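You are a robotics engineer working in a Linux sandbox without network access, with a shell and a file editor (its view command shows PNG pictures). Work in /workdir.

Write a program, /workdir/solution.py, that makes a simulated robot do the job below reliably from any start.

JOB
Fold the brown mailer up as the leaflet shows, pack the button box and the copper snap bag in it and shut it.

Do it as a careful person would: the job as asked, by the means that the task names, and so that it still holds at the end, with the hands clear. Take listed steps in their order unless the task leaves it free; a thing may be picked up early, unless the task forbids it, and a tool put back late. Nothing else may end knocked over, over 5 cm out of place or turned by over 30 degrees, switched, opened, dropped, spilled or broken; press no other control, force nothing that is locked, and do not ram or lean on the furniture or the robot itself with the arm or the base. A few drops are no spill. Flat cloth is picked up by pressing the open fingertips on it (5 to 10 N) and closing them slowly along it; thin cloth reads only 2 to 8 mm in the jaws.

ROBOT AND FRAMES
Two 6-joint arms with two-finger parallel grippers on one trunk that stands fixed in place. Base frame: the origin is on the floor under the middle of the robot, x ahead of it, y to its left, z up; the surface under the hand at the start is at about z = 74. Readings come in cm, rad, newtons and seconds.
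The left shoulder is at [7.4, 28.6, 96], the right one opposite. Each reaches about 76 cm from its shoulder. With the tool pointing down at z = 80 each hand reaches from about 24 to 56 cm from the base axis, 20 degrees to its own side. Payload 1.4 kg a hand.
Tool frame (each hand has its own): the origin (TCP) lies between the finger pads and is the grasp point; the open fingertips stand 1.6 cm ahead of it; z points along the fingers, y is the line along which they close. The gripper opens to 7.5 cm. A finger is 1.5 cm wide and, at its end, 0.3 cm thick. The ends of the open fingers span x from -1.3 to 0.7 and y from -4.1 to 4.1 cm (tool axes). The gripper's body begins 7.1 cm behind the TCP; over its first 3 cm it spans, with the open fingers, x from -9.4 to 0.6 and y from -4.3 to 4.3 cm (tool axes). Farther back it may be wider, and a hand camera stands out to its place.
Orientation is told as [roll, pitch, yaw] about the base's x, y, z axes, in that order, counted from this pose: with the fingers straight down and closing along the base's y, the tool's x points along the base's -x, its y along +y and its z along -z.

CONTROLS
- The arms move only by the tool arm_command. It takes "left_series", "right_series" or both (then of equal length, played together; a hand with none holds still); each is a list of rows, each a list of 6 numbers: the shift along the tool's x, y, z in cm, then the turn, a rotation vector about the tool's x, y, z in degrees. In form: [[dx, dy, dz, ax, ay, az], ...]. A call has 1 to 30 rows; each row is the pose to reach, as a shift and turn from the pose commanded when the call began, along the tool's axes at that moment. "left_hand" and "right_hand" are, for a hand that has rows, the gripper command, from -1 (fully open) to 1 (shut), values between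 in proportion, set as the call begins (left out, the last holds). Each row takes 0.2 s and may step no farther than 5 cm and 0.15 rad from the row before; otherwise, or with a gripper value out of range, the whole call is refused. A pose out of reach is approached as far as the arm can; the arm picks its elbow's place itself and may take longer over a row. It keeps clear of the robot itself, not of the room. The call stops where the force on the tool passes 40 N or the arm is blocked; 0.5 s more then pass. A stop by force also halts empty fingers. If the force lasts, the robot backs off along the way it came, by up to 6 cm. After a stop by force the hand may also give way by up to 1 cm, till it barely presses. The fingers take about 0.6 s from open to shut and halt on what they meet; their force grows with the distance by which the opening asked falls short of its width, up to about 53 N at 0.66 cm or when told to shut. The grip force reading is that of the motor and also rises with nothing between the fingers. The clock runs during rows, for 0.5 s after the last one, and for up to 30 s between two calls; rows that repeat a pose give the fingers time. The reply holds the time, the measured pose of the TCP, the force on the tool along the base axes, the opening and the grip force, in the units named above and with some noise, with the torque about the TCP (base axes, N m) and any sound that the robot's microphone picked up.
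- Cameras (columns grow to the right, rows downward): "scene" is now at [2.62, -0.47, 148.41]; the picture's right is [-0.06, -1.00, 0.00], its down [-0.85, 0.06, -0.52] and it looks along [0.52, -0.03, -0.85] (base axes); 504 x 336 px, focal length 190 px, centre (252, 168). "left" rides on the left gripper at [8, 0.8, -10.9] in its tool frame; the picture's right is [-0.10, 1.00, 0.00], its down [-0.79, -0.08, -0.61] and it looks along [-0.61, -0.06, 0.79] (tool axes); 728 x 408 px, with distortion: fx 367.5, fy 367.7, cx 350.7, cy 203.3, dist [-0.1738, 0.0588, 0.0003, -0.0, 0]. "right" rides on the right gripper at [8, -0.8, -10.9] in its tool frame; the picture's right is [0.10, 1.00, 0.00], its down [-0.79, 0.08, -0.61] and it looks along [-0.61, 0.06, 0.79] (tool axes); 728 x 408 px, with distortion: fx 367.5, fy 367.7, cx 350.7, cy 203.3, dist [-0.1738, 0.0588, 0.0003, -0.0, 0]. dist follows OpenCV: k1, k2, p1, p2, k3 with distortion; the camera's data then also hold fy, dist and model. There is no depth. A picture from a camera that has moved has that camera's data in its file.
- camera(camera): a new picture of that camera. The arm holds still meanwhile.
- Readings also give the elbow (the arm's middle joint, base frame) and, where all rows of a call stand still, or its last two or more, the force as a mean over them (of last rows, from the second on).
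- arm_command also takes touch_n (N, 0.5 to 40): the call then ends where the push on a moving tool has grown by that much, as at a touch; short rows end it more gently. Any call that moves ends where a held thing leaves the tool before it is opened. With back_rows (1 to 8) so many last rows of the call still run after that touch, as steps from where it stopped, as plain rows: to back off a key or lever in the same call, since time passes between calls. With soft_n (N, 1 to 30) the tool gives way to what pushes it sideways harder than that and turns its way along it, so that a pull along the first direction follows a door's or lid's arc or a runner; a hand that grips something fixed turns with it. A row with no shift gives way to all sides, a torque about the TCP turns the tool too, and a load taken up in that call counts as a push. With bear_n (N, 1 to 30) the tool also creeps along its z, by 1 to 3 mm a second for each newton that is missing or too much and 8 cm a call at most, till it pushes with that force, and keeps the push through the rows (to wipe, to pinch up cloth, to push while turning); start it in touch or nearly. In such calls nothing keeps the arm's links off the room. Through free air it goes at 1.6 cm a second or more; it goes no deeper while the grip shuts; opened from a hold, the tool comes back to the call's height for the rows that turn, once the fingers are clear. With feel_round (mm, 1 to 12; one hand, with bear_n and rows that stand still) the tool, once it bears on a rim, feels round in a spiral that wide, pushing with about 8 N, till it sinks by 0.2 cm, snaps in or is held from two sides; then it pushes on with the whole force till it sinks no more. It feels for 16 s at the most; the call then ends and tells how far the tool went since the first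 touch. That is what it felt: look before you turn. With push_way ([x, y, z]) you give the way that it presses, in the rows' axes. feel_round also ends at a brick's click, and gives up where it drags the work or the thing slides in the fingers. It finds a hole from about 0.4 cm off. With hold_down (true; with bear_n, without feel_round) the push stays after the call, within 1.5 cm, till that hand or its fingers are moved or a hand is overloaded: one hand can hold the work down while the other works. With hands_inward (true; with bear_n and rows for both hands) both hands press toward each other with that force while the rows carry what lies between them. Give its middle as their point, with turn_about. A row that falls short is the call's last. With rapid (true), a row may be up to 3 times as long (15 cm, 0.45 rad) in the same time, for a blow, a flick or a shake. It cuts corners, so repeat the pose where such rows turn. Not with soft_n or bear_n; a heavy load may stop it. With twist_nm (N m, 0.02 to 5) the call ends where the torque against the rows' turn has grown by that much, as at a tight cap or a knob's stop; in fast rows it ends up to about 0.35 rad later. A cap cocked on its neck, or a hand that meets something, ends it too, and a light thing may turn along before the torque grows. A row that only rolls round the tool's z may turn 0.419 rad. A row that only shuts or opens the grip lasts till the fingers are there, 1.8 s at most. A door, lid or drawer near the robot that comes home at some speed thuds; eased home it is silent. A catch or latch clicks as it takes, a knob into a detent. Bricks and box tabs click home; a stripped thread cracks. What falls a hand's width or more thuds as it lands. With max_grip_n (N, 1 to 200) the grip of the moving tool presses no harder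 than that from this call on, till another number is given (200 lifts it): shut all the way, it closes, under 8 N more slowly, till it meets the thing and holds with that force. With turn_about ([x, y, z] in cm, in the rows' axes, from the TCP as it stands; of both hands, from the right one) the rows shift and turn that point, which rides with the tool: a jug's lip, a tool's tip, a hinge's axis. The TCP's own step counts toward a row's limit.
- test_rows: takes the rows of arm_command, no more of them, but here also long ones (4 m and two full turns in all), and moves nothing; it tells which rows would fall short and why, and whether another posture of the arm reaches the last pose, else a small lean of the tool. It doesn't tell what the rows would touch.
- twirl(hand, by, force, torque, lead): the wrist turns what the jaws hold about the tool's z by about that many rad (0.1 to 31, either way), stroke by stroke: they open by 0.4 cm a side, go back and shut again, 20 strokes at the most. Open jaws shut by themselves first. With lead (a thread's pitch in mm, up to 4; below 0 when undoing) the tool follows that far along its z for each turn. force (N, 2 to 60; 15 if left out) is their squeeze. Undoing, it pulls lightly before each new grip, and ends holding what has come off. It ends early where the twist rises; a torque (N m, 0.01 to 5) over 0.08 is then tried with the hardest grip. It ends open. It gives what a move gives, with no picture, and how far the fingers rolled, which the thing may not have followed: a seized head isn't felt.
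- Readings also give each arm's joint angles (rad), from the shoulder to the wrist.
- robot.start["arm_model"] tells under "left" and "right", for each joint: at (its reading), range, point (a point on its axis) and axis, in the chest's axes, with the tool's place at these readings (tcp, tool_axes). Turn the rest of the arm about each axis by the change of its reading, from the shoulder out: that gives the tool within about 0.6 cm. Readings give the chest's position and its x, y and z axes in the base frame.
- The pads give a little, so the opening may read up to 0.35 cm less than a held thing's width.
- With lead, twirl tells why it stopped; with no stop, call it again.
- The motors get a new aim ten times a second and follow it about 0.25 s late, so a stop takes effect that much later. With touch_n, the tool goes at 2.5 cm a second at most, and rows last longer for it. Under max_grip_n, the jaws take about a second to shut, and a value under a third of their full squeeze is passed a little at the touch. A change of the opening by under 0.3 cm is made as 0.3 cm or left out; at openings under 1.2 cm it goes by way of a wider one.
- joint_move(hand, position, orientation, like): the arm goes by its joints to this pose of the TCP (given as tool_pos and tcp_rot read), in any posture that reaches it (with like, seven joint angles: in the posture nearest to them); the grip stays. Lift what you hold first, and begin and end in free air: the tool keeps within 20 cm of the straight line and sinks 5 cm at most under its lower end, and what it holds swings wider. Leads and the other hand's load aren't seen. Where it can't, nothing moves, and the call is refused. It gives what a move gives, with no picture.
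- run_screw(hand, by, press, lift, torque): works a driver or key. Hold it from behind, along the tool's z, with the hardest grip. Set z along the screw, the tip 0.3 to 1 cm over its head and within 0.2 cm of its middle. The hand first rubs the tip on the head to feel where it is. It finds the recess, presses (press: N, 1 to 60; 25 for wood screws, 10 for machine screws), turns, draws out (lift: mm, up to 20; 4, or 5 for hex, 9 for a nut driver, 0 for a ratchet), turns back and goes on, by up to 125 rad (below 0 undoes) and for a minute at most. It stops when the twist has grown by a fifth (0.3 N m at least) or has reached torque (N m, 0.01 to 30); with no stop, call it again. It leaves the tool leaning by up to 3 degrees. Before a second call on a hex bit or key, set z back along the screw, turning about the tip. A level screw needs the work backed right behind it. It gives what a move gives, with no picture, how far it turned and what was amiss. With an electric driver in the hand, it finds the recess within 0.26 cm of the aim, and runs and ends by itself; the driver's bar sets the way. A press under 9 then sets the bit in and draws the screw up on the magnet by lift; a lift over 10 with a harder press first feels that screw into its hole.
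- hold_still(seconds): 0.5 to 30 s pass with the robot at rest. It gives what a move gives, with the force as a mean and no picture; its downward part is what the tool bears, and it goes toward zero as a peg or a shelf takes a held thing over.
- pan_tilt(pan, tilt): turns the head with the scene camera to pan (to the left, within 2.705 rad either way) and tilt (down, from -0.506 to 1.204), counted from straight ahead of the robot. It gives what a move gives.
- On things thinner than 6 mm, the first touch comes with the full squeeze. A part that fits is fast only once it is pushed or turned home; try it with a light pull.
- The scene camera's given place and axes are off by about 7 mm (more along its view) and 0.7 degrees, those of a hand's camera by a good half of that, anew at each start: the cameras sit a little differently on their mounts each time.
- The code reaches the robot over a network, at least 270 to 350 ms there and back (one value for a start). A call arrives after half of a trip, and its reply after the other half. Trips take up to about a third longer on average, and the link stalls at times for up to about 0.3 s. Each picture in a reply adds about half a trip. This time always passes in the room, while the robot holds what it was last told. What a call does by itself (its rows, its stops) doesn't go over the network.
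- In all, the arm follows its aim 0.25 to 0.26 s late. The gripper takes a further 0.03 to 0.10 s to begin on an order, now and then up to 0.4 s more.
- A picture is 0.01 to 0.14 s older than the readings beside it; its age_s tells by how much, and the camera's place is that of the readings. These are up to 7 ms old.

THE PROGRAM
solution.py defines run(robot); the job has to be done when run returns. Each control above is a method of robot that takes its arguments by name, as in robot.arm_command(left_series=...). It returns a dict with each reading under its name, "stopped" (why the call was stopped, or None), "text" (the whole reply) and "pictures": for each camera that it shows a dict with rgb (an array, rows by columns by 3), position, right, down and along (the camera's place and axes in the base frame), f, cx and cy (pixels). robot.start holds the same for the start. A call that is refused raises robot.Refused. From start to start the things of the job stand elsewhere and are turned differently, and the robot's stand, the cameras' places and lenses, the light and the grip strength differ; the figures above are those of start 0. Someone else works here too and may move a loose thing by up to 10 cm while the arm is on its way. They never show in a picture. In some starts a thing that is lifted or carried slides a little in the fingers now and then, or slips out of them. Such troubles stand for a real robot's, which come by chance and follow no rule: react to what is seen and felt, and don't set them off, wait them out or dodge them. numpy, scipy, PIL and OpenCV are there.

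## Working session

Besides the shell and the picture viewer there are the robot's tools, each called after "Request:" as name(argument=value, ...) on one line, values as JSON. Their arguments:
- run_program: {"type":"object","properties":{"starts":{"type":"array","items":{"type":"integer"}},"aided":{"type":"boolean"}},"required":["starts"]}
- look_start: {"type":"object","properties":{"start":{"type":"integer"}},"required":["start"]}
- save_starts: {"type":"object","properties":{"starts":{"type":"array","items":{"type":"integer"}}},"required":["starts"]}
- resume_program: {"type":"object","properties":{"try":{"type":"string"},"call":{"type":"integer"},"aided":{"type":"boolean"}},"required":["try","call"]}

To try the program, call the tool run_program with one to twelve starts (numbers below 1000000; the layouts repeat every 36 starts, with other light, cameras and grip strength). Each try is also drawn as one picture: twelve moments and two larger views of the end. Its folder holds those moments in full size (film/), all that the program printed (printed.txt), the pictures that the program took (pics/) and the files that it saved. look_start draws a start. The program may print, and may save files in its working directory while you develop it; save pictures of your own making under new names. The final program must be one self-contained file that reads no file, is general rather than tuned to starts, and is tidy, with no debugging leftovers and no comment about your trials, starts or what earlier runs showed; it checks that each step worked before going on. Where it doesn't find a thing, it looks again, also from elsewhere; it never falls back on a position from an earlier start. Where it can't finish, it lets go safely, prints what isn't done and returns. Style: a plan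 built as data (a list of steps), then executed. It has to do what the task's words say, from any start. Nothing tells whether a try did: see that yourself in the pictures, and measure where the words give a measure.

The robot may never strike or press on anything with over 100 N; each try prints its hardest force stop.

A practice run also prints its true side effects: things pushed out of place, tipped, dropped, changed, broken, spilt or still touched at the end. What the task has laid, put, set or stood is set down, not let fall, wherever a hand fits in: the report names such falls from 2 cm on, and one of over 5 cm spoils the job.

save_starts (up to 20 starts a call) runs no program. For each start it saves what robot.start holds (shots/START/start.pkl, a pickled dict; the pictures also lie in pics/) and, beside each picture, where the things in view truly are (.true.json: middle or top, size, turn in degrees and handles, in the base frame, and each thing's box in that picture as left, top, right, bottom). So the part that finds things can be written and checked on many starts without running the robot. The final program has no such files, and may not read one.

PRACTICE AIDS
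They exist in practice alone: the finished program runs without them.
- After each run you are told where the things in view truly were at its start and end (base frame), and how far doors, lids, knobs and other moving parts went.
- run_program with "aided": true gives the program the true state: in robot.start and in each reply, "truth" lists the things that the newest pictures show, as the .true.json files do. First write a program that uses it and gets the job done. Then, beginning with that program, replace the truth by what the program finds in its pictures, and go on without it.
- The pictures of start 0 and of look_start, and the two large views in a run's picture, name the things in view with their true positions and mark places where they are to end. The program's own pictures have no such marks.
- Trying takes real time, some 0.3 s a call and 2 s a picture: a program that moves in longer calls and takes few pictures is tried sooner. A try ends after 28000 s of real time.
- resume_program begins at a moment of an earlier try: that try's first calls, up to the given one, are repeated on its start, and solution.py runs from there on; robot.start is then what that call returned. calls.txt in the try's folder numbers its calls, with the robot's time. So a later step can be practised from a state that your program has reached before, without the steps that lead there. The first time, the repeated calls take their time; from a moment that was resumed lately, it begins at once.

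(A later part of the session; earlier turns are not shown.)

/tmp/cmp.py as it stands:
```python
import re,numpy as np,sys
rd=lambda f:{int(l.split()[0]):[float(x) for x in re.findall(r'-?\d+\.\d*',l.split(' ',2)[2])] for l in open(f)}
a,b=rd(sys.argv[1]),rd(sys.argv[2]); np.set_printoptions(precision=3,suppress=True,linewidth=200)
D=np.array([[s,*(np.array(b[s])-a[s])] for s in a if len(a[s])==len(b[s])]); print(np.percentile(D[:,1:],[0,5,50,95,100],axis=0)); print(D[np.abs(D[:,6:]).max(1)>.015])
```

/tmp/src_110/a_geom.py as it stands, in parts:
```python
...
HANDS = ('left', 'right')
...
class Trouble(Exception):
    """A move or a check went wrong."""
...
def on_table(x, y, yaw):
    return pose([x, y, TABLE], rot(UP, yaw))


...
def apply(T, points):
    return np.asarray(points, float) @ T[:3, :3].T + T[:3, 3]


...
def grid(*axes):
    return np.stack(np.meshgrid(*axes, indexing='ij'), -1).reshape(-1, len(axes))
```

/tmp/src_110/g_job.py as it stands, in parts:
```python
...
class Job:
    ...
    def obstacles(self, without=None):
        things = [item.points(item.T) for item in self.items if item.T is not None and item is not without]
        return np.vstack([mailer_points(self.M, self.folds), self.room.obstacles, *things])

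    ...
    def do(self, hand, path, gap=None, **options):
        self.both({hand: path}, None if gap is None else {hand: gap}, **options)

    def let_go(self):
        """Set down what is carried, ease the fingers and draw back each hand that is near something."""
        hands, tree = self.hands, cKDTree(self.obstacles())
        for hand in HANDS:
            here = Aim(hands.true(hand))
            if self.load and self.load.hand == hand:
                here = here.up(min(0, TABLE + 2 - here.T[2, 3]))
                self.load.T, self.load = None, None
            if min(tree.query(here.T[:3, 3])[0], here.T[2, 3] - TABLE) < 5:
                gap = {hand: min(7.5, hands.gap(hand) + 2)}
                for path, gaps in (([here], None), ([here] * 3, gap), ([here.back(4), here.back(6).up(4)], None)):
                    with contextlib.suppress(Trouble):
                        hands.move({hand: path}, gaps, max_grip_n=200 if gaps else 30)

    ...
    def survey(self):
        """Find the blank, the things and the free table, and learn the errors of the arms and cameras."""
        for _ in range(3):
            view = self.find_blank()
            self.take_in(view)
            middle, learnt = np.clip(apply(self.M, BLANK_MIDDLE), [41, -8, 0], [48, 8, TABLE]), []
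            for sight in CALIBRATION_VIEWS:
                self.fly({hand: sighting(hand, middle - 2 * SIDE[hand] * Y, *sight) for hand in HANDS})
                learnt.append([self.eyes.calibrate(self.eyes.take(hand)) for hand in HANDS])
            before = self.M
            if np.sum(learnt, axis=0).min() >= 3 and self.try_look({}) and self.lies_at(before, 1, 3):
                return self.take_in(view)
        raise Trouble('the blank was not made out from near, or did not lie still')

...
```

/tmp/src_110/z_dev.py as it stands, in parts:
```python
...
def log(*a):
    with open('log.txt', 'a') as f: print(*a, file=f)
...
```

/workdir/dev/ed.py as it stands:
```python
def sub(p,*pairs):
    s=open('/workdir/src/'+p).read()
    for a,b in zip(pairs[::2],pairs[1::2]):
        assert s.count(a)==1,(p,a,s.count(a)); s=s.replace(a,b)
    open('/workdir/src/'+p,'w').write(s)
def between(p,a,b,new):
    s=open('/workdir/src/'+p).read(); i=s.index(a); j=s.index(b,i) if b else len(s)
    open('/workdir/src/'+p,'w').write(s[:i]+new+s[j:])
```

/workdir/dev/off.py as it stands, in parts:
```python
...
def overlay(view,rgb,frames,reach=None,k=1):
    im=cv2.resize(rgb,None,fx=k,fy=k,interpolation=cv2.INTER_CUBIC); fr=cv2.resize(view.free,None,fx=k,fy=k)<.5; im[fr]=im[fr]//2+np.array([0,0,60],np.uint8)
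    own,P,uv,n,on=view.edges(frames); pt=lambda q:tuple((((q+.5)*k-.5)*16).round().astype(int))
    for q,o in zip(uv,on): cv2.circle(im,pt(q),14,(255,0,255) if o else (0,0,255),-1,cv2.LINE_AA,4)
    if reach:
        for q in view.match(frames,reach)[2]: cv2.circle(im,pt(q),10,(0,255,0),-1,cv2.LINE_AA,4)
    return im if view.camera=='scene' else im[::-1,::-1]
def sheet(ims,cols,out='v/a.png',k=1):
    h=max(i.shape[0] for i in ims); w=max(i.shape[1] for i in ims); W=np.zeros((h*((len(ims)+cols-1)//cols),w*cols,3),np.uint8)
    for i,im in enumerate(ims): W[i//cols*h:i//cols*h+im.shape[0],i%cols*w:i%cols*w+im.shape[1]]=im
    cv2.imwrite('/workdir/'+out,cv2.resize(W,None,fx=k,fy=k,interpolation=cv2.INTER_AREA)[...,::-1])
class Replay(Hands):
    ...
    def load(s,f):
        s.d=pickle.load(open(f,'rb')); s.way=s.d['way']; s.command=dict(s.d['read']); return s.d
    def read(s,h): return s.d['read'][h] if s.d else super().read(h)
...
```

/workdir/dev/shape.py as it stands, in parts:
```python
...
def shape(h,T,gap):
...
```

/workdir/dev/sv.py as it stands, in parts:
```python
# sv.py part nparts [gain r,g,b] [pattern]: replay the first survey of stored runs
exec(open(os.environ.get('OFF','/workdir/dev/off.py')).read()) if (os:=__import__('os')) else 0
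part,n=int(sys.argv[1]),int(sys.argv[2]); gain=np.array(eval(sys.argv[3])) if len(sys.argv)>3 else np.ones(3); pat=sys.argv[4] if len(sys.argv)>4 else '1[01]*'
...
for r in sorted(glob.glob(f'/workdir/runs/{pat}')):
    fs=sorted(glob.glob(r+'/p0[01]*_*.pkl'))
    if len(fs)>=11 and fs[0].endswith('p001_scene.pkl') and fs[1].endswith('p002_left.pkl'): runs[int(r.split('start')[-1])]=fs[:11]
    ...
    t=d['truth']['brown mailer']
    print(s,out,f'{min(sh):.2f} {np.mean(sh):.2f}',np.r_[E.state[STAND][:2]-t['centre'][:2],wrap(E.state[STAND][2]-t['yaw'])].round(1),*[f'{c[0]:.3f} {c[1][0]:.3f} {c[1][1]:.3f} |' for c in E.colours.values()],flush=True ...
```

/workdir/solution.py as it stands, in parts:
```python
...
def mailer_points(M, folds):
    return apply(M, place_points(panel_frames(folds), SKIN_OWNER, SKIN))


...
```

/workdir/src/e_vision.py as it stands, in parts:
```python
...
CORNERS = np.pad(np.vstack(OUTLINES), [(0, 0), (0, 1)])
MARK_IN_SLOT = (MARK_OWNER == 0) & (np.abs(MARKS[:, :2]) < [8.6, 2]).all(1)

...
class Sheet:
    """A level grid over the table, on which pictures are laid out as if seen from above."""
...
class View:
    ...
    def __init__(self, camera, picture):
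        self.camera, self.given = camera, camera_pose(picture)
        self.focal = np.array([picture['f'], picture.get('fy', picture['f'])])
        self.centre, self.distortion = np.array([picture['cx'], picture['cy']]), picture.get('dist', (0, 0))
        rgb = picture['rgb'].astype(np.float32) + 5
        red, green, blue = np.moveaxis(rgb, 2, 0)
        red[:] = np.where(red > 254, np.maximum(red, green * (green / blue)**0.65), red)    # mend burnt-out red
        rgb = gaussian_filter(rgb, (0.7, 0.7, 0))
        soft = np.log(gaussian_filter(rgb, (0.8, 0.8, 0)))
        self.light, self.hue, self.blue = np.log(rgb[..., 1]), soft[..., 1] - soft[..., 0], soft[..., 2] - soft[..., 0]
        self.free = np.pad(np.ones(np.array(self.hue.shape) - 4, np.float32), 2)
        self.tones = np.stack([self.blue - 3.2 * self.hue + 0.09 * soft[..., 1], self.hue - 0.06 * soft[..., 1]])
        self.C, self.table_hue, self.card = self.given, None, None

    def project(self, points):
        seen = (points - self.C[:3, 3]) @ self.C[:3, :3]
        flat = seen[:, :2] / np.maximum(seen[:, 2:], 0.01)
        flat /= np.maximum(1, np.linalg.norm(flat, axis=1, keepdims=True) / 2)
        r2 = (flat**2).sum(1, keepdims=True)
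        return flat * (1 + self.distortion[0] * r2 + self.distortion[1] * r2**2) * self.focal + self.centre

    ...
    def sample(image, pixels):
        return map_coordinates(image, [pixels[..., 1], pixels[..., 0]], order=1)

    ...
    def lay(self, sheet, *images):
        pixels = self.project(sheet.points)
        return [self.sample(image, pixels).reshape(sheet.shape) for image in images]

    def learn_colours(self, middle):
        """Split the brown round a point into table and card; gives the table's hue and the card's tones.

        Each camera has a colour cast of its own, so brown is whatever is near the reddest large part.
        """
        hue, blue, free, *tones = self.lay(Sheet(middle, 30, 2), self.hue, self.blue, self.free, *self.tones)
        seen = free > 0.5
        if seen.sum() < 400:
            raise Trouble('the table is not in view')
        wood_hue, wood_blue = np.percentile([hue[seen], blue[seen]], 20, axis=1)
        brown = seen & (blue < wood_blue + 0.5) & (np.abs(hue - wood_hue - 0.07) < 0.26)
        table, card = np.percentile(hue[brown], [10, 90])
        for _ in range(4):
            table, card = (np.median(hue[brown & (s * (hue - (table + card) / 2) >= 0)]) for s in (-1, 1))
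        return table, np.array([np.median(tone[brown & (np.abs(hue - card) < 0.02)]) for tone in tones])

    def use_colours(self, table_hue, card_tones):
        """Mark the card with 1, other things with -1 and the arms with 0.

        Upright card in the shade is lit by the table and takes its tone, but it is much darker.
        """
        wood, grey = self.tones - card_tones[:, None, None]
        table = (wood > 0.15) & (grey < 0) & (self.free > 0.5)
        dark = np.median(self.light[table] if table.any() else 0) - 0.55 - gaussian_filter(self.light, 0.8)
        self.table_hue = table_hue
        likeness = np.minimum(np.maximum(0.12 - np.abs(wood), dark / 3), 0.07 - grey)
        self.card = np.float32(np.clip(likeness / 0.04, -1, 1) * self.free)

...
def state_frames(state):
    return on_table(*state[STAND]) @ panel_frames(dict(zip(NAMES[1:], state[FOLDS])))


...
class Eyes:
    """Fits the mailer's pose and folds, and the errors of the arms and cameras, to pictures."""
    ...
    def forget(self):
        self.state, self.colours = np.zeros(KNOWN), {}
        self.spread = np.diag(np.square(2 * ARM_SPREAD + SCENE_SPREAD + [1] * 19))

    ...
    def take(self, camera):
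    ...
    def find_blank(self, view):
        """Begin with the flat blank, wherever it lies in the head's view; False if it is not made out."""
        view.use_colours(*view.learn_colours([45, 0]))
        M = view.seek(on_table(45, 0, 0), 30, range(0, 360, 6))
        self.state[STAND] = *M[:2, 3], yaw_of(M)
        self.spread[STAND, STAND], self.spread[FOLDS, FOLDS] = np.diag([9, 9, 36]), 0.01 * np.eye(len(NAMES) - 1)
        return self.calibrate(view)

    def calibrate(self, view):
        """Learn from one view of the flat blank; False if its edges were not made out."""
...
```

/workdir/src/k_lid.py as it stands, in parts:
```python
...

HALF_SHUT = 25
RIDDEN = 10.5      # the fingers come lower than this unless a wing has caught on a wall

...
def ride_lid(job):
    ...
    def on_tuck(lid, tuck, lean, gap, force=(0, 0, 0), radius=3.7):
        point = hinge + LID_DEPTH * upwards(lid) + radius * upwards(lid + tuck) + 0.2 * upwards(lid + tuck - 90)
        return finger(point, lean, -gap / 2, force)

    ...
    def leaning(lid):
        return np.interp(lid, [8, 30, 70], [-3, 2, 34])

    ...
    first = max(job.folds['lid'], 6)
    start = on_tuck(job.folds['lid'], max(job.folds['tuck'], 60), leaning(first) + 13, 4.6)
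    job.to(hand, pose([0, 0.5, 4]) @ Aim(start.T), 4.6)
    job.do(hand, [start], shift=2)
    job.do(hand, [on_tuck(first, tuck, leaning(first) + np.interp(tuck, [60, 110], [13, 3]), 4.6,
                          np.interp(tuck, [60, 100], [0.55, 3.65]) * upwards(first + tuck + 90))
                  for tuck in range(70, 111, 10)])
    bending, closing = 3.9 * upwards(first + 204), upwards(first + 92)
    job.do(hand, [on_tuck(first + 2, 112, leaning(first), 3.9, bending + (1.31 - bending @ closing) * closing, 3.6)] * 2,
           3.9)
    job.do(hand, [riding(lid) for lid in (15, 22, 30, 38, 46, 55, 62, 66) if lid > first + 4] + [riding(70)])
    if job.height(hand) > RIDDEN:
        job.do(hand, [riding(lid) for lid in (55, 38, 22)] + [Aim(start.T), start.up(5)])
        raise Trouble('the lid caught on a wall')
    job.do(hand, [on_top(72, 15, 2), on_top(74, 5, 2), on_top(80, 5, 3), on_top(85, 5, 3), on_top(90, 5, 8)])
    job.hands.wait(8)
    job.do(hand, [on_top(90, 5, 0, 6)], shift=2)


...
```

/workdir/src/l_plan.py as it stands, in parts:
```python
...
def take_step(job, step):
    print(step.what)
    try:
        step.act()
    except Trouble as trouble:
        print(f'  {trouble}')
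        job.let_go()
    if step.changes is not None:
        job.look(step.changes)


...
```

```bash
cd /workdir; cat > dev/sv2.py <<'EOF'
exec(open('/workdir/dev/off.py').read())
ims=[]
for s,last in eval(sys.argv[1]):
    r=sorted(glob.glob(f'/workdir/runs/1[01]*_start{s}'))[-1]; fs=sorted(glob.glob(r+'/p0[01]*_*.pkl'))[:last+1]; gain=np.array(eval(sys.argv[2])) if len(sys.argv)>2 else 1
    H=Replay.__new__(Replay); H.errors={h:np.zeros(12) for h in HANDS}; H.goal={}; E=Eyes.__new__(Eyes); E.hands=H; E.forget()
    for k,f in enumerate(fs):
        d=H.load(f); E.mounts=d['mounts']; d['pic']['rgb']=np.clip(d['pic']['rgb']*gain,0,255).astype(np.uint8); v=E.take(d['cam']); ok=E.find_blank(v) if k==0 else E.calibrate(v)
    ims+=[overlay(v,d['pic']['rgb'],state_frames(E.state),.5),np.repeat(np.uint8(v.card*127+128)[::-1,::-1,None],3,2)]
sheet(ims,2,k=.8)
EOF
python3 dev/sv2.py "[(240,1),(231,7)]"
```

```text
(no output)
```

View /workdir/v/a.png

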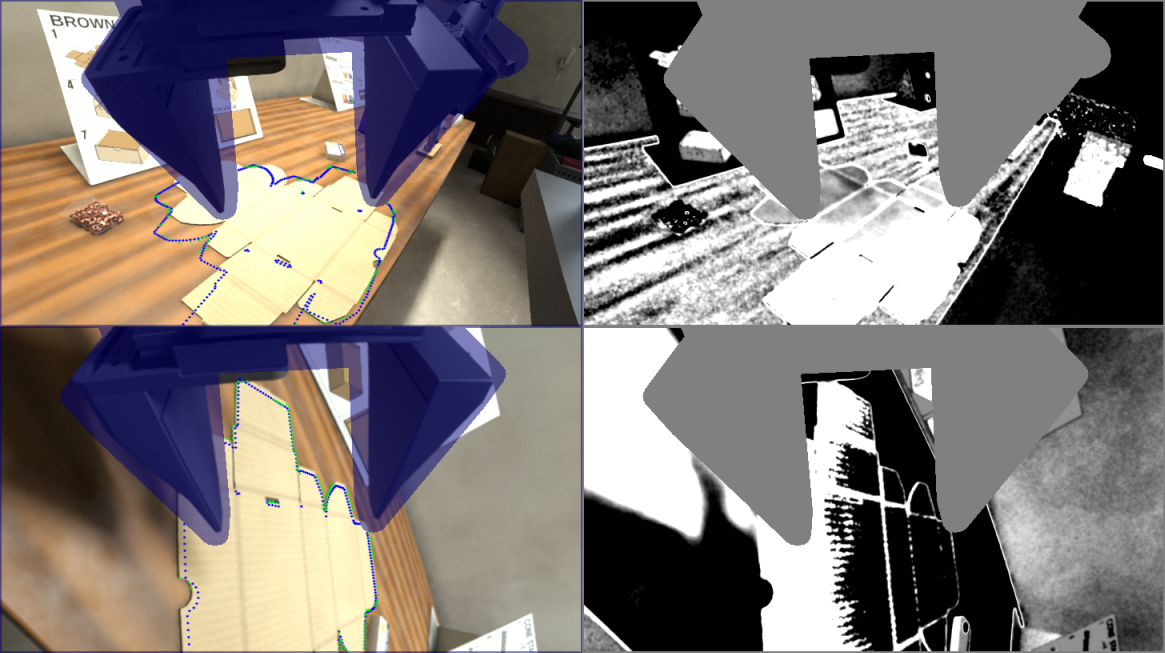

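```bash
cd /workdir; export OMP_NUM_THREADS=1; (python3 dev/sv.py 0 2 1.2 > /tmp/b0.txt & python3 dev/sv.py 1 2 1.2 > /tmp/b1.txt; wait); cat /tmp/b[01].txt | sort -n > /tmp/b.txt; grep -v ' \.\.\.\.\.\.\.\.\.\.\. ' /tmp/b.txt | cut -c1-60
```

```text
80 ....R...R.R 0.07 0.58 [-0.1 -0.2 -0.1] -0.287 0.584 -0.47
86 .L..R.R.R.R 0.15 0.47 [-0.  -0.1 -0.3] -0.279 0.602 -0.49
126 SLRLRLRLRLR 0.14 0.24 [   5.8    3.  -109. ]
135 .L.L.L.L.L. 0.13 0.50 [-1.1  0.4  0.1] -0.331 0.617 -0.5
136 ....R.R.R.R 0.05 0.61 [0.2 0.1 0.6] -0.269 0.575 -0.444 
171 .........L. 0.53 0.75 [-1.  0. -0.] -0.350 0.635 -0.542 
213 .......L... 0.54 0.76 [-0.   0.4  0.4] -0.346 0.545 -0.4
216 S.......... 0.24 0.72 [ 0.9 -0.1  0.2] -0.308 0.597 -0.4
219 .L...LRL.L. 0.03 0.50 [-0.8  0.2  0.5] -0.354 0.620 -0.5
231 ...L.L.L.L. 0.11 0.55 [-0.5 -0.2 -0.1] -0.288 0.606 -0.4
240 .L..R.R.R.R 0.15 0.57 [-0.9 -0.   0.1] -0.316 0.593 -0.4
248 ...L.L.L.L. 0.17 0.55 [-0.   0.2  0.1] -0.322 0.624 -0.5
263 .....LR...R 0.08 0.58 [-0.9 -0.2  0.1] -0.264 0.575 -0.4
272 ....R.....R 0.19 0.67 [-0.2 -0.  -0.3] -0.304 0.507 -0.4
278 ..R.R.R.... 0.15 0.65 [-0.9 -0.2 -0.5] -0.353 0.551 -0.4
```

```bash
cd /workdir; cat > dev/cast2.py <<'EOF'
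exec(open('/workdir/dev/off.py').read())
rows={c:[] for c in ('scene','left','right')}; runs={}
for r in sorted(glob.glob('/workdir/runs/1[01]*')):
    fs=sorted(glob.glob(r+'/p00[123]_*.pkl'))
    if len(fs)==3 and 'scene' in fs[0]: runs[int(r.split('start')[-1])]=fs
for s,fs in runs.items():
    for f in fs:
        H=Replay.__new__(Replay); H.errors={h:np.zeros(12) for h in HANDS}; E=Eyes.__new__(Eyes); E.hands=H; E.forget(); d=H.load(f); E.mounts=d['mounts']; v=E.take(d['cam'])
        t=d['truth']['brown mailer']; M=on_table(*t['centre'][:2],t['yaw'])
        P=apply(M,grid(np.arange(-6,6.1,1),np.arange(-6,18.1,1),[0.3])); px=v.project(P); ok=v.sample(v.free,px)>.5
        if ok.sum()<50 or np.median(v.sample(d['pic']['rgb'][...,0],px)[ok])>240: continue
        card=[np.median(v.sample(i,px)[ok]) for i in (v.hue,v.blue)]
        hue,blue,free=v.lay(Sheet([45,0] if d['cam']=='scene' else apply(M,[0,6,0]),30,2),v.hue,v.blue,v.free); w=np.percentile([hue[free>.5],blue[free>.5]],20,axis=1)
        rows[d['cam']].append([*w,*card])
for c,R in rows.items():
    R=np.array(R); wh,wy,ch,cy=R[:,0],R[:,0]-R[:,1],R[:,2],R[:,2]-R[:,3]
    print(c,len(R),*[f'{n} {x.mean():.3f}±{x.std():.3f}' for n,x in dict(wh=wh,wy=wy,dh=ch-wh,dy=cy-wy,mend=ch-wh+.62*(cy-wy),old=ch+.65*cy).items()])
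EOF
python3 dev/cast2.py
```

```text
scene 92 wh -0.328±0.036 wy 0.351±0.048 dh 0.166±0.007 dy -0.069±0.012 mend 0.123±0.007 old 0.021±0.022
left 81 wh -0.347±0.044 wy 0.390±0.051 dh 0.188±0.010 dy -0.118±0.021 mend 0.115±0.008 old 0.018±0.025
right 93 wh -0.364±0.045 wy 0.428±0.052 dh 0.202±0.009 dy -0.150±0.021 mend 0.109±0.008 old 0.019±0.027
```

```bash
cd /workdir; cat > /tmp/e4.py <<'EOF'
exec(open('dev/ed.py').read())
between('e_vision.py', "        rgb = picture['rgb'].astype(np.float32) + 5", "    def project(self, points):", '''        self.rgb, self.C = picture['rgb'], self.given
        self.free = np.pad(np.ones(np.array(self.rgb.shape[:2]) - 4, np.float32), 2)
        self.light = self.hue = self.blue = self.tones = self.table_hue = self.card = None

    def develop(self, wood_hue, wood_blue):
        """Mend burnt-out green and red by the camera's cast, which the wood shows, and work out the tones."""
        rgb, burnt = self.rgb.astype(np.float32) + 5, np.moveaxis(self.rgb > 249, 2, 0)
        red, green, blue = np.moveaxis(rgb, 2, 0)
        woody = blue * np.exp(wood_hue - wood_blue)       # the green that wood with this much blue has
        green[:] = np.maximum(green, (burnt[1] & ~burnt[2] & (green > 0.74 * woody)) * 0.88 * woody)
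        red[:] = np.maximum(red, burnt[0] * green * np.exp(-wood_hue - 0.115) * (green / woody)**0.62)
        rgb = gaussian_filter(rgb, (0.7, 0.7, 0))
        soft = np.log(gaussian_filter(rgb, (0.8, 0.8, 0)))
        self.light, self.hue, self.blue = np.log(rgb[..., 1]), soft[..., 1] - soft[..., 0], soft[..., 2] - soft[..., 0]
        self.tones = np.stack([self.blue - 3.2 * self.hue + 0.09 * soft[..., 1], self.hue - 0.06 * soft[..., 1]])

''')
between('e_vision.py', '''        """Split the brown round a point''', '''        """Mark the card with 1''', '''        """Split the brown round a point into table and card; gives the wood, the table's hue and the card's tones.

        Each camera has a colour cast of its own, so brown is whatever is near the reddest large part, the wood.
        """
        sheet, wood = Sheet(middle, 30, 2), USUAL_WOOD
        seen = self.lay(sheet, self.free)[0] > 0.5
        if seen.sum() < 400:
            raise Trouble('the table is not in view')
        for _ in range(2):
            self.develop(*wood)
            hue, blue, *tones = self.lay(sheet, self.hue, self.blue, *self.tones)
            wood = np.percentile([hue[seen], blue[seen]], 20, axis=1)
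        brown = seen & (blue < wood[1] + 0.5) & (np.abs(hue - wood[0] - 0.07) < 0.26)
        table, card = np.percentile(hue[brown], [10, 90])
        for _ in range(4):
            table, card = (np.median(hue[brown & (s * (hue - (table + card) / 2) >= 0)]) for s in (-1, 1))
        return wood, table, np.array([np.median(tone[brown & (np.abs(hue - card) < 0.02)]) for tone in tones])

    def use_colours(self, wood_colour, table_hue, card_tones):
''')
sub('e_vision.py', "        wood, grey = self.tones - card_tones[:, None, None]\n", "        self.develop(*wood_colour)\n        wood, grey = self.tones - card_tones[:, None, None]\n",
 "MARK_IN_SLOT = (", "USUAL_WOOD = -0.35, -0.74       # the logs of green and of blue over red\nMARK_IN_SLOT = (")
sub('k_lid.py', '''    job.do(hand, [on_tuck(first + 2, 112, leaning(first), 3.9, bending + (1.31 - bending @ closing) * closing, 3.6)] * 2,
           3.9)
''', '''    push = bending + (1.31 - bending @ closing) * closing
    job.do(hand, [on_tuck(first + 2, 112, leaning(first), 3.9, push, 3.6)] * 2, 3.9)
''')
EOF
python3 /tmp/e4.py; sed -i 's/{c\[0\]:.3f} {c\[1\]\[0\]:.3f} {c\[1\]\[1\]:.3f}/{c[1]:.3f} {c[2][0]:.3f} {c[2][1]:.3f}/' dev/sv.py; export OMP_NUM_THREADS=1; (python3 dev/sv.py 0 2 1.2 > /tmp/b0.txt & python3 dev/sv.py 1 2 1.2 > /tmp/b1.txt; wait); cat /tmp/b[01].txt | sort -n > /tmp/b.txt; grep -v ' \.\.\.\.\.\.\.\.\.\.\. ' /tmp/b.txt | cut -c1-60; (python3 dev/sv.py 0 2 > /tmp/new0.txt & python3 dev/sv.py 1 2 > /tmp/new1.txt; wait); cp /tmp/new.txt /tmp/new_a.txt; cat /tmp/new[01].txt | sort -n > /tmp/new.txt; echo; grep -v ' \.\.\.\.\.\.\.\.\.\.\. ' /tmp/new.txt;  python3 /tmp/cmp.py /tmp/new_a.txt /tmp/new.txt | head -5
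```

```text
80 ....R...R.R 0.04 0.57 [-0.2 -0.1 -0.1] -0.286 0.501 -0.44
136 ....R.R.R.R 0.14 0.65 [0.2 0.2 0.6] -0.269 0.575 -0.445 
219 .L....R.... 0.09 0.70 [-1.1  0.1  0.5] -0.354 0.630 -0.5
240 ..........R 0.54 0.79 [-0.9 -0.   0.1] -0.314 0.507 -0.4
263 .....L..... 0.20 0.75 [-0.9 -0.2  0.3] -0.263 0.497 -0.4

161 ..........R 0.55 0.83 [0.2 0.4 0.7] -0.301 0.511 -0.450 | -0.398 0.609 -0.517 | -0.389 0.525 -0.479 |
[[-0.02  -0.02  -0.1   -0.1   -0.1    0.    -0.088 -0.004  0.    -0.103 -0.028 -0.053 -0.068 -0.052]
 [ 0.     0.     0.     0.     0.     0.    -0.006  0.     0.    -0.059  0.     0.    -0.017  0.   ]
 [ 0.     0.     0.     0.     0.     0.     0.     0.     0.     0.     0.     0.     0.     0.   ]
 [ 0.03   0.01   0.     0.     0.     0.001  0.     0.002  0.001  0.     0.027  0.     0.     0.007]
 [ 0.58   0.08   0.1    0.     0.1    0.01   0.007  0.037  0.06   0.054  0.045  0.001  0.07   0.025]]
```

```bash
cd /workdir; python3 dev/sv2.py "[(80,4),(136,6),(219,1)]" 1.2
```

```text
(no output)
```

View /workdir/v/a.png

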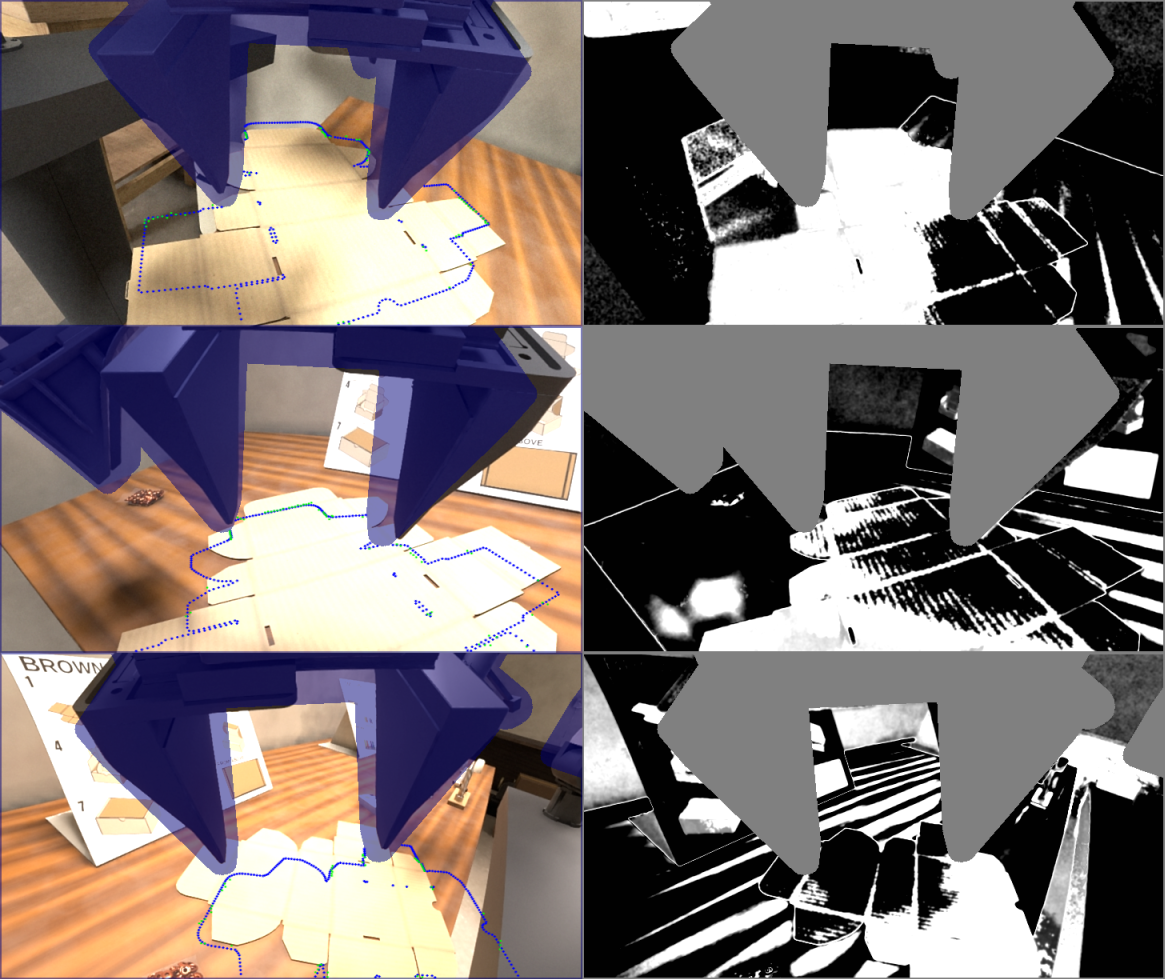

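```bash
cd /workdir; cat > /tmp/e5.py <<'EOF'
exec(open('dev/ed.py').read())
sub('g_job.py', "hands, tree = self.hands, cKDTree(self.obstacles())", "hands, tree = self.hands, cKDTree(mailer_points(self.M, self.folds))",
 "draw back each hand that is near something.", "draw back each hand that is near the mailer or the table.",
 '''        for _ in range(3):
            view = self.find_blank()''', '''        for views_needed in (3, 3, 2):
            view = self.find_blank()''', "np.sum(learnt, axis=0).min() >= 3 and", "np.sum(learnt, axis=0).min() >= views_needed and")
sub('l_plan.py', '''    except Trouble as trouble:
        print(f'Stopped''', '''    except Exception as trouble:        # whatever stops the job, the hands are to let go
        print(f'Stopped''')
sub('k_lid.py', "HALF_SHUT = 25\nRIDDEN = 10.5 ", "HALF_SHUT = 25     # the lid stays open wider than this unless it has been pushed down before\nRIDDEN = 10.5 ")
EOF
python3 /tmp/e5.py; cat src/[a-y]_*.py > solution.py; python3 -m pyflakes solution.py; awk 'length>120{print FNR": "length}' solution.py; wc solution.py; grep -n "open(\|pickle\|truth\|start [0-9]" solution.py; sed -n '/^HALF_SHUT/,/^def pushing/p;/^def ride_lid/,/^def press_lid/p' solution.py; cp -r src /tmp/src_115
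```

```text
 1872 12054 94363 solution.py
HALF_SHUT = 25     # the lid stays open wider than this unless it has been pushed down before
RIDDEN = 10.5      # the fingers come lower than this unless a wing has caught on a wall


def pushing(hand, lean, pitch):
def ride_lid(job):
    """Ride the lid down with the fingers astride its end, the front one keeping the tuck flap bent."""
    hand, hinge = 'right', LID_HINGE + 2 * X

    def finger(point, lean, offset, force):
        z = -upwards(lean) * cosd(28) - X * sind(28)
        return tip_aim(point, z, X, offset * np.sign(frame(z, X)[1, 1]), force)

    def on_tuck(lid, tuck, lean, gap, force=(0, 0, 0), radius=3.7):
        point = hinge + LID_DEPTH * upwards(lid) + radius * upwards(lid + tuck) + 0.2 * upwards(lid + tuck - 90)
        return finger(point, lean, -gap / 2, force)

    def on_top(lid, lean, force=0., off=0.2):
        point = hinge + (LID_DEPTH - 2.8) * upwards(lid) + off * upwards(lid - 90)
        return finger(point, lean, 1.95, force * upwards(lid + 90))

    def leaning(lid):
        return np.interp(lid, [8, 30, 70], [-3, 2, 34])

    def riding(lid):
        weight = 15.5 / (LID_DEPTH * sind(lid) + 3.6 * sind(lid + 112))
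        return on_tuck(lid, 112, leaning(lid), 3.9, (0, 0.3, -weight), 3.6)

    first = max(job.folds['lid'], 6)
    start = on_tuck(job.folds['lid'], max(job.folds['tuck'], 60), leaning(first) + 13, 4.6)
    job.to(hand, pose([0, 0.5, 4]) @ Aim(start.T), 4.6)
    job.do(hand, [start], shift=2)
    job.do(hand, [on_tuck(first, tuck, leaning(first) + np.interp(tuck, [60, 110], [13, 3]), 4.6,
                          np.interp(tuck, [60, 100], [0.55, 3.65]) * upwards(first + tuck + 90))
                  for tuck in range(70, 111, 10)])
    bending, closing = 3.9 * upwards(first + 204), upwards(first + 92)
    push = bending + (1.31 - bending @ closing) * closing
    job.do(hand, [on_tuck(first + 2, 112, leaning(first), 3.9, push, 3.6)] * 2, 3.9)
    job.do(hand, [riding(lid) for lid in (15, 22, 30, 38, 46, 55, 62, 66) if lid > first + 4] + [riding(70)])
    if job.height(hand) > RIDDEN:
        job.do(hand, [riding(lid) for lid in (55, 38, 22)] + [Aim(start.T), start.up(5)])
        raise Trouble('the lid caught on a wall')
    job.do(hand, [on_top(72, 15, 2), on_top(74, 5, 2), on_top(80, 5, 3), on_top(85, 5, 3), on_top(90, 5, 8)])
    job.hands.wait(8)
    job.do(hand, [on_top(90, 5, 0, 6)], shift=2)


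def shut_lid(job):
    """Bending the tuck flap of a half shut lid would shove the box away, so then the other hand holds it down."""
    if job.folds['lid'] < HALF_SHUT:
        return ride_lid(job)
    on_wall = lambda above, force=0.: across(-X, -Y, 22)(8.5, 6.5 + above, 35, 0, 2, (0, -force))
    job.to('left', on_wall(0).back(5), 0)
    job.do('left', [on_wall(1), on_wall(0), on_wall(0, 12)], shift=0.8)
    ride_lid(job)
    job.do('left', [on_wall(0), on_wall(0).back(5)])
def press_lid(job):
python3.13: No module named pyflakes
```

```bash
cd /workdir; cat > dev/unused.py <<'EOF'
import ast,collections,symtable,builtins
src=open('/workdir/solution.py').read(); t=ast.parse(src); loads=collections.Counter(); defs=[]
for n in ast.walk(t):
    if isinstance(n,ast.Name): (loads.update([n.id]) if isinstance(n.ctx,ast.Load) else defs.append(n.id))
    if isinstance(n,ast.Attribute): (loads.update([n.attr]) if isinstance(n.ctx,ast.Load) else defs.append(n.attr))
    if isinstance(n,(ast.FunctionDef,ast.ClassDef)): defs.append(n.name)
    if isinstance(n,ast.alias): defs.append(n.asname or n.name)
print('unused',sorted({d for d in defs if not loads[d]}))
g={}; exec(src,g)
def walk(s):
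    for y in s.get_symbols():
        if y.is_global() and y.get_name() not in g and not hasattr(builtins,y.get_name()): print('undefined',y.get_name(),s.get_name())
    for c in s.get_children(): walk(c)
walk(symtable.symtable(src,'s','exec'))
for f in ast.walk(t):
    if isinstance(f,ast.FunctionDef):
        L={n.id for n in ast.walk(f) if isinstance(n,ast.Name) and isinstance(n.ctx,ast.Load)}; S={n.id for n in ast.walk(f) if isinstance(n,ast.Name) and isinstance(n.ctx,ast.Store)}|{a.arg for a in f.args.args}
        if S-L-{'_','self'}: print(f.name,S-L-{'_','self'})
EOF
python3 dev/unused.py
```

```text
unused ['_', '__array_ufunc__', '__init__', '__rmatmul__', 'run']
undefined d top
undefined x top
undefined y top
undefined s top
undefined z top
undefined hand top
undefined name top
undefined p top
undefined outline top
undefined a top
undefined b top
undefined order top
bag_looks {'y'}
```

Request:
run_program(starts=[299,300,301,302,303,304,305,306,307,308,309,310])

```text
start 299: the program ran to its end; ended at 962 s after 394 calls; force stops 0; side effects: none; picture: runs/115_start299/film.png
truly, at the start (base frame, cm): brown mailer middle [40.2, 5.0, 74.1], turned 47.0 degrees; button box middle [48.9, -28.8, 74.9], turned 173.0 degrees; brown mailer inside top [39.9, 5.3, 74.3], turned 47.0 degrees; copper snap bag middle [31.7, 34.3, 74.9], turned 115.0 degrees; brown mailer right lid wing middle [35.0, 23.3, 74.1], turned to 0.0 degrees (shut 90.0, open 0.0); brown mailer right back ear middle [41.5, 18.4, 74.1], turned to 0.0 degrees (shut 90.0, open 0.0); brown mailer back wall middle [34.1, 10.6, 74.1], turned to -0.0 degrees (shut 90.0, open 0.0); brown mailer lid middle [28.2, 16.0, 74.1], turned to -0.0 degrees (shut 90.0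, open 0.0); brown mailer tuck flap middle [22.6, 21.2, 74.1], turned to -0.0 degrees (shut 90.0, open 0.0); brown mailer right outer wall middle [48.2, 13.7, 74.1], turned to -0.0 degrees (shut 90.0, open 0.0); brown mailer left inner wall middle [27.6, -8.7, 74.1], turned to -0.0 degrees (shut 90.0, open 0.0); brown mailer left wall top middle [29.8, -6.2, 74.1], turned to -0.0 degrees (shut 90.0, open 0.0); brown mailer right wall top middle [50.5, 16.2, 74.1], turned to -0.0 degrees (shut 90.0, open 0.0); brown mailer left outer wall middle [32.1, -3.7, 74.1], turned to -0.0 degrees (shut 90.0, open 0.0); brown mailer left lid wing middle [21.5, 8.7, 74.1], turned to 0.0 degrees (shut 90.0, open 0.0); brown mailer left back ear middle [27.0, 2.6, 74.1], turned to 0.0 degrees (shut 90.0, open 0.0)
truly, at the end (base frame, cm): brown mailer middle [43.3, 1.2, 74.1], turned -90.0 degrees; brown mailer left wall top middle [43.2, 9.7, 80.2], turned to 90.8 degrees (shut 90.0, open 0.0); brown mailer left front ear middle [40.3, 9.7, 77.1], turned to 89.4 degrees (shut 90.0, open 0.0); brown mailer left outer wall middle [43.2, 10.0, 77.2], turned to 89.5 degrees (shut 90.0, open 0.0); brown mailer right wall top middle [43.3, -7.4, 80.2], turned to 92.9 degrees (shut 90.0, open 0.0); brown mailer left inner wall middle [43.2, 9.3, 77.3], turned to 88.6 degrees (shut 90.0, open 0.0); brown mailer left lid wing middle [43.4, 8.6, 77.8], turned to 97.3 degrees (shut 90.0, open 0.0); brown mailer right front ear middle [40.4, -7.4, 77.1], turned to 89.4 degrees (shut 90.0, open 0.0); brown mailer right outer wall middle [43.3, -7.7, 77.2], turned to 89.6 degrees (shut 90.0, open 0.0); brown mailer right inner wall middle [43.3, -7.0, 77.2], turned to 86.4 degrees (shut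 90.0, open 0.0); brown mailer right lid wing middle [43.5, -6.1, 77.8], turned to 101.1 degrees (shut 90.0, open 0.0); brown mailer front wall middle [38.1, 1.1, 77.2], turned to 89.2 degrees (shut 90.0, open 0.0); brown mailer tuck flap middle [38.4, 1.1, 77.1], turned to 88.1 degrees (shut 90.0, open 0.0); brown mailer lid middle [43.3, 1.2, 80.0], turned to 91.5 degrees (shut 90.0, open 0.0); brown mailer back wall middle [48.4, 1.2, 77.2], turned to 91.2 degrees (shut 90.0, open 0.0); teal thread cone middle [41.5, -44.2, 79.6], turned 120.0 degrees
truly, parts that move: brown mailer right lid wing turns from 90 (shut) to 0 (open) degrees: 0 at the start, 0 to 171.9 on the way, 101.1 at the end; brown mailer right back ear turns from 90 (shut) to 0 (open) degrees: 0 at the start, -23.8 to 147.7 on the way, 89.4 at the end; brown mailer back wall turns from 90 (shut) to 0 (open) degrees: -0 at the start, -0 to 146.4 on the way, 91.2 at the end; brown mailer lid turns from 90 (shut) to 0 (open) degrees: -0 at the start, -9.9 to 91.5 on the way, 91.5 at the end; brown mailer tuck flap turns from 90 (shut) to 0 (open) degrees: -0 at the start, -0 to 114.3 on the way, 88.1 at the end; brown mailer right outer wall turns from 90 (shut) to 0 (open) degrees: -0 at the start, -0 to 90.4 on the way, 89.6 at the end; brown mailer left inner wall turns from 90 (shut) to 0 (open) degrees: -0 at the start, -0 to 119.5 on the way, 88.6 at the end; brown mailer left wall top turns from 90 (shut) to 0 (open) degrees: -0 at the start, -0 to 99.7 on the way, 90.8 at the end
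move the button box out of the way
move the copper snap bag out of the way
lay the blank sideways
lift the tuck flap
lift the front wall
lift the front wall
fold the front and back walls up
turn the box to face the robot
turn the box to face the robot
fold the left front ear in
fold the left back ear in
fold the right front ear in
fold the right back ear in
fold the right wall up
roll the right wall in
fold the left wall up
roll the left wall in
pack the button box
pack the copper snap bag
fold the right wing
fold the tuck flap
fold the left wing
shut the lid
press the lid home
The mailer is folded, packed and shut.

start 300: the program ran to its end; ended at 1014 s after 406 calls; force stops 1, the hardest at 40 N; side effects: none; picture: runs/115_start300/film.png
truly, at the start (base frame, cm): brown mailer middle [46.1, -0.3, 74.1], turned 101.0 degrees; button box middle [53.2, -28.8, 74.9], turned 8.0 degrees; brown mailer inside top [45.8, -0.4, 74.3], turned 101.0 degrees; copper snap bag middle [34.0, 31.4, 74.9], turned 3.0 degrees; knurled mast rod middle [31.5, -46.0, 81.0], turned -90.0 degrees; plain mast rod middle [31.5, -51.5, 81.0], turned -90.0 degrees; brown mailer right back ear middle [36.1, 8.6, 74.1], turned to 0.0 degrees (shut 90.0, open 0.0); brown mailer right lid wing middle [28.3, 6.2, 74.1], turned to 0.0 degrees (shut 90.0, open 0.0); brown mailer right wall top middle [43.1, 14.7, 74.1], turned to -0.0 degrees (shut 90.0, open 0.0); brown mailer right inner wall middle [42.5, 17.9, 74.1], turned to -0.0 degrees (shut 90.0, open 0.0); brown mailer right outer wall middle [43.8, 11.3, 74.1], turned to -0.0 degrees (shut 90.0, open 0.0); teal thread cone middle [41.5, -44.2, 79.6], turned 120.0 degrees; black thumb nut middle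 [31.5, -56.5, 76.1], turned -90.0 degrees; peg block middle [31.5, -51.0, 75.2], turned -90.0 degrees; brown mailer back wall middle [38.1, -1.9, 74.1], turned to -0.0 degrees (shut 90.0, open 0.0); orange thread cone middle [41.5, -53.5, 79.6], turned -20.0 degrees
truly, at the end (base frame, cm): brown mailer middle [42.8, 3.5, 74.1], turned -93.0 degrees; brown mailer left wall top middle [43.2, 12.0, 80.3], turned to 82.8 degrees (shut 90.0, open 0.0); brown mailer left front ear middle [40.2, 12.1, 77.1], turned to 89.4 degrees (shut 90.0, open 0.0); brown mailer left outer wall middle [43.2, 12.3, 77.2], turned to 89.6 degrees (shut 90.0, open 0.0); brown mailer left inner wall middle [43.1, 11.6, 77.4], turned to 96.5 degrees (shut 90.0, open 0.0); brown mailer left lid wing middle [43.2, 10.8, 77.8], turned to 100.9 degrees (shut 90.0, open 0.0); brown mailer front wall middle [37.6, 3.7, 77.2], turned to 89.2 degrees (shut 90.0, open 0.0); brown mailer right wall top middle [42.4, -5.0, 80.3], turned to 81.4 degrees (shut 90.0, open 0.0); brown mailer tuck flap middle [37.9, 3.7, 77.1], turned to 88.1 degrees (shut 90.0, open 0.0); brown mailer lid middle [42.8, 3.5, 80.0], turned to 91.5 degrees (shut 90.0, open 0.0); brown mailer right outer wall middle [42.4, -5.3, 77.2], turned to 89.6 degrees (shut 90.0, open 0.0); brown mailer right inner wall middle [42.4, -4.6, 77.4], turned to 97.8 degrees (shut 90.0, open 0.0); brown mailer right lid wing middle [42.6, -3.8, 77.8], turned to 101.3 degrees (shut 90.0, open 0.0); brown mailer back wall middle [47.9, 3.3, 77.2], turned to 91.2 degrees (shut 90.0, open 0.0); knurled mast rod middle [31.5, -46.0, 81.0], turned -90.0 degrees; teal thread cone middle [41.5, -44.2, 79.6], turned 120.0 degrees
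truly, parts that move: brown mailer right back ear turns from 90 (shut) to 0 (open) degrees: 0 at the start, -20.7 to 144.6 on the way, 89.4 at the end; brown mailer right lid wing turns from 90 (shut) to 0 (open) degrees: 0 at the start, -0.1 to 172 on the way, 101.3 at the end; brown mailer right wall top turns from 90 (shut) to 0 (open) degrees: -0 at the start, -0 to 92.2 on the way, 81.4 at the end; brown mailer right inner wall turns from 90 (shut) to 0 (open) degrees: -0 at the start, -0 to 119.4 on the way, 97.8 at the end; brown mailer right outer wall turns from 90 (shut) to 0 (open) degrees: -0 at the start, -0 to 90.4 on the way, 89.6 at the end; brown mailer back wall turns from 90 (shut) to 0 (open) degrees: -0 at the start, -0 to 145.2 on the way, 91.2 at the end; brown mailer left lid wing turns from 90 (shut) to 0 (open) degrees: 0 at the start, -0.1 to 171.7 on the way, 100.9 at the end; brown mailer left back ear turns from 90 (shut) to 0 (open) degrees: 0 at the start, -20.7 to 152.8 on the way, 89.4 at the end
move the copper snap bag out of the way
lay the blank sideways
lay the blank sideways
lift the tuck flap
lift the tuck flap
lift the front wall
lift the front wall
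fold the front and back walls up
turn the box to face the robot
turn the box to face the robot
fold the left front ear in
fold the left back ear in
fold the right front ear in
fold the right back ear in
fold the right wall up
roll the right wall in
fold the left wall up
roll the left wall in
pack the button box
pack the copper snap bag
fold the right wing
fold the tuck flap
fold the left wing
shut the lid
press the lid home
The mailer is folded, packed and shut.

start 301: the program ran to its end; ended at 1007 s after 415 calls; force stops 0; side effects: none; picture: runs/115_start301/film.png
truly, at the start (base frame, cm): brown mailer middle [32.0, -20.1, 74.1], turned -135.0 degrees; button box middle [31.6, -45.7, 74.9], turned -24.0 degrees; brown mailer inside top [32.3, -20.3, 74.3], turned -135.0 degrees; copper snap bag middle [50.5, 19.8, 74.9], turned -4.0 degrees; brown mailer right back ear middle [30.1, -33.3, 74.1], turned to 0.0 degrees (shut 90.0, open 0.0); brown mailer right outer wall middle [23.6, -28.4, 74.1], turned to -0.0 degrees (shut 90.0, open 0.0); brown mailer right wall top middle [21.2, -30.8, 74.1], turned to -0.0 degrees (shut 90.0, open 0.0); brown mailer back wall middle [37.8, -25.9, 74.1], turned to -0.0 degrees (shut 90.0, open 0.0); brown mailer right lid wing middle [36.4, -38.6, 74.1], turned to 0.0 degrees (shut 90.0, open 0.0); brown mailer right inner wall middle [18.8, -33.1, 74.1], turned to -0.0 degrees (shut 90.0, open 0.0); brown mailer right front ear middle [18.7, -21.9, 74.1], turned to -0.0 degrees (shut 90.0, open 0.0); brown mailer lid middle [43.5, -31.6, 74.1], turned to -0.0 degrees (shut 90.0, open 0.0); brown mailer front wall middle [26.3, -14.2, 74.1], turned to 0.0 degrees (shut 90.0, open 0.0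); brown mailer tuck flap middle [48.8, -37.1, 74.1], turned to -0.0 degrees (shut 90.0, open 0.0); brown mailer left back ear middle [45.4, -18.2, 74.1], turned to 0.0 degrees (shut 90.0, open 0.0); brown mailer left lid wing middle [50.5, -24.6, 74.1], turned to 0.0 degrees (shut 90.0, open 0.0)
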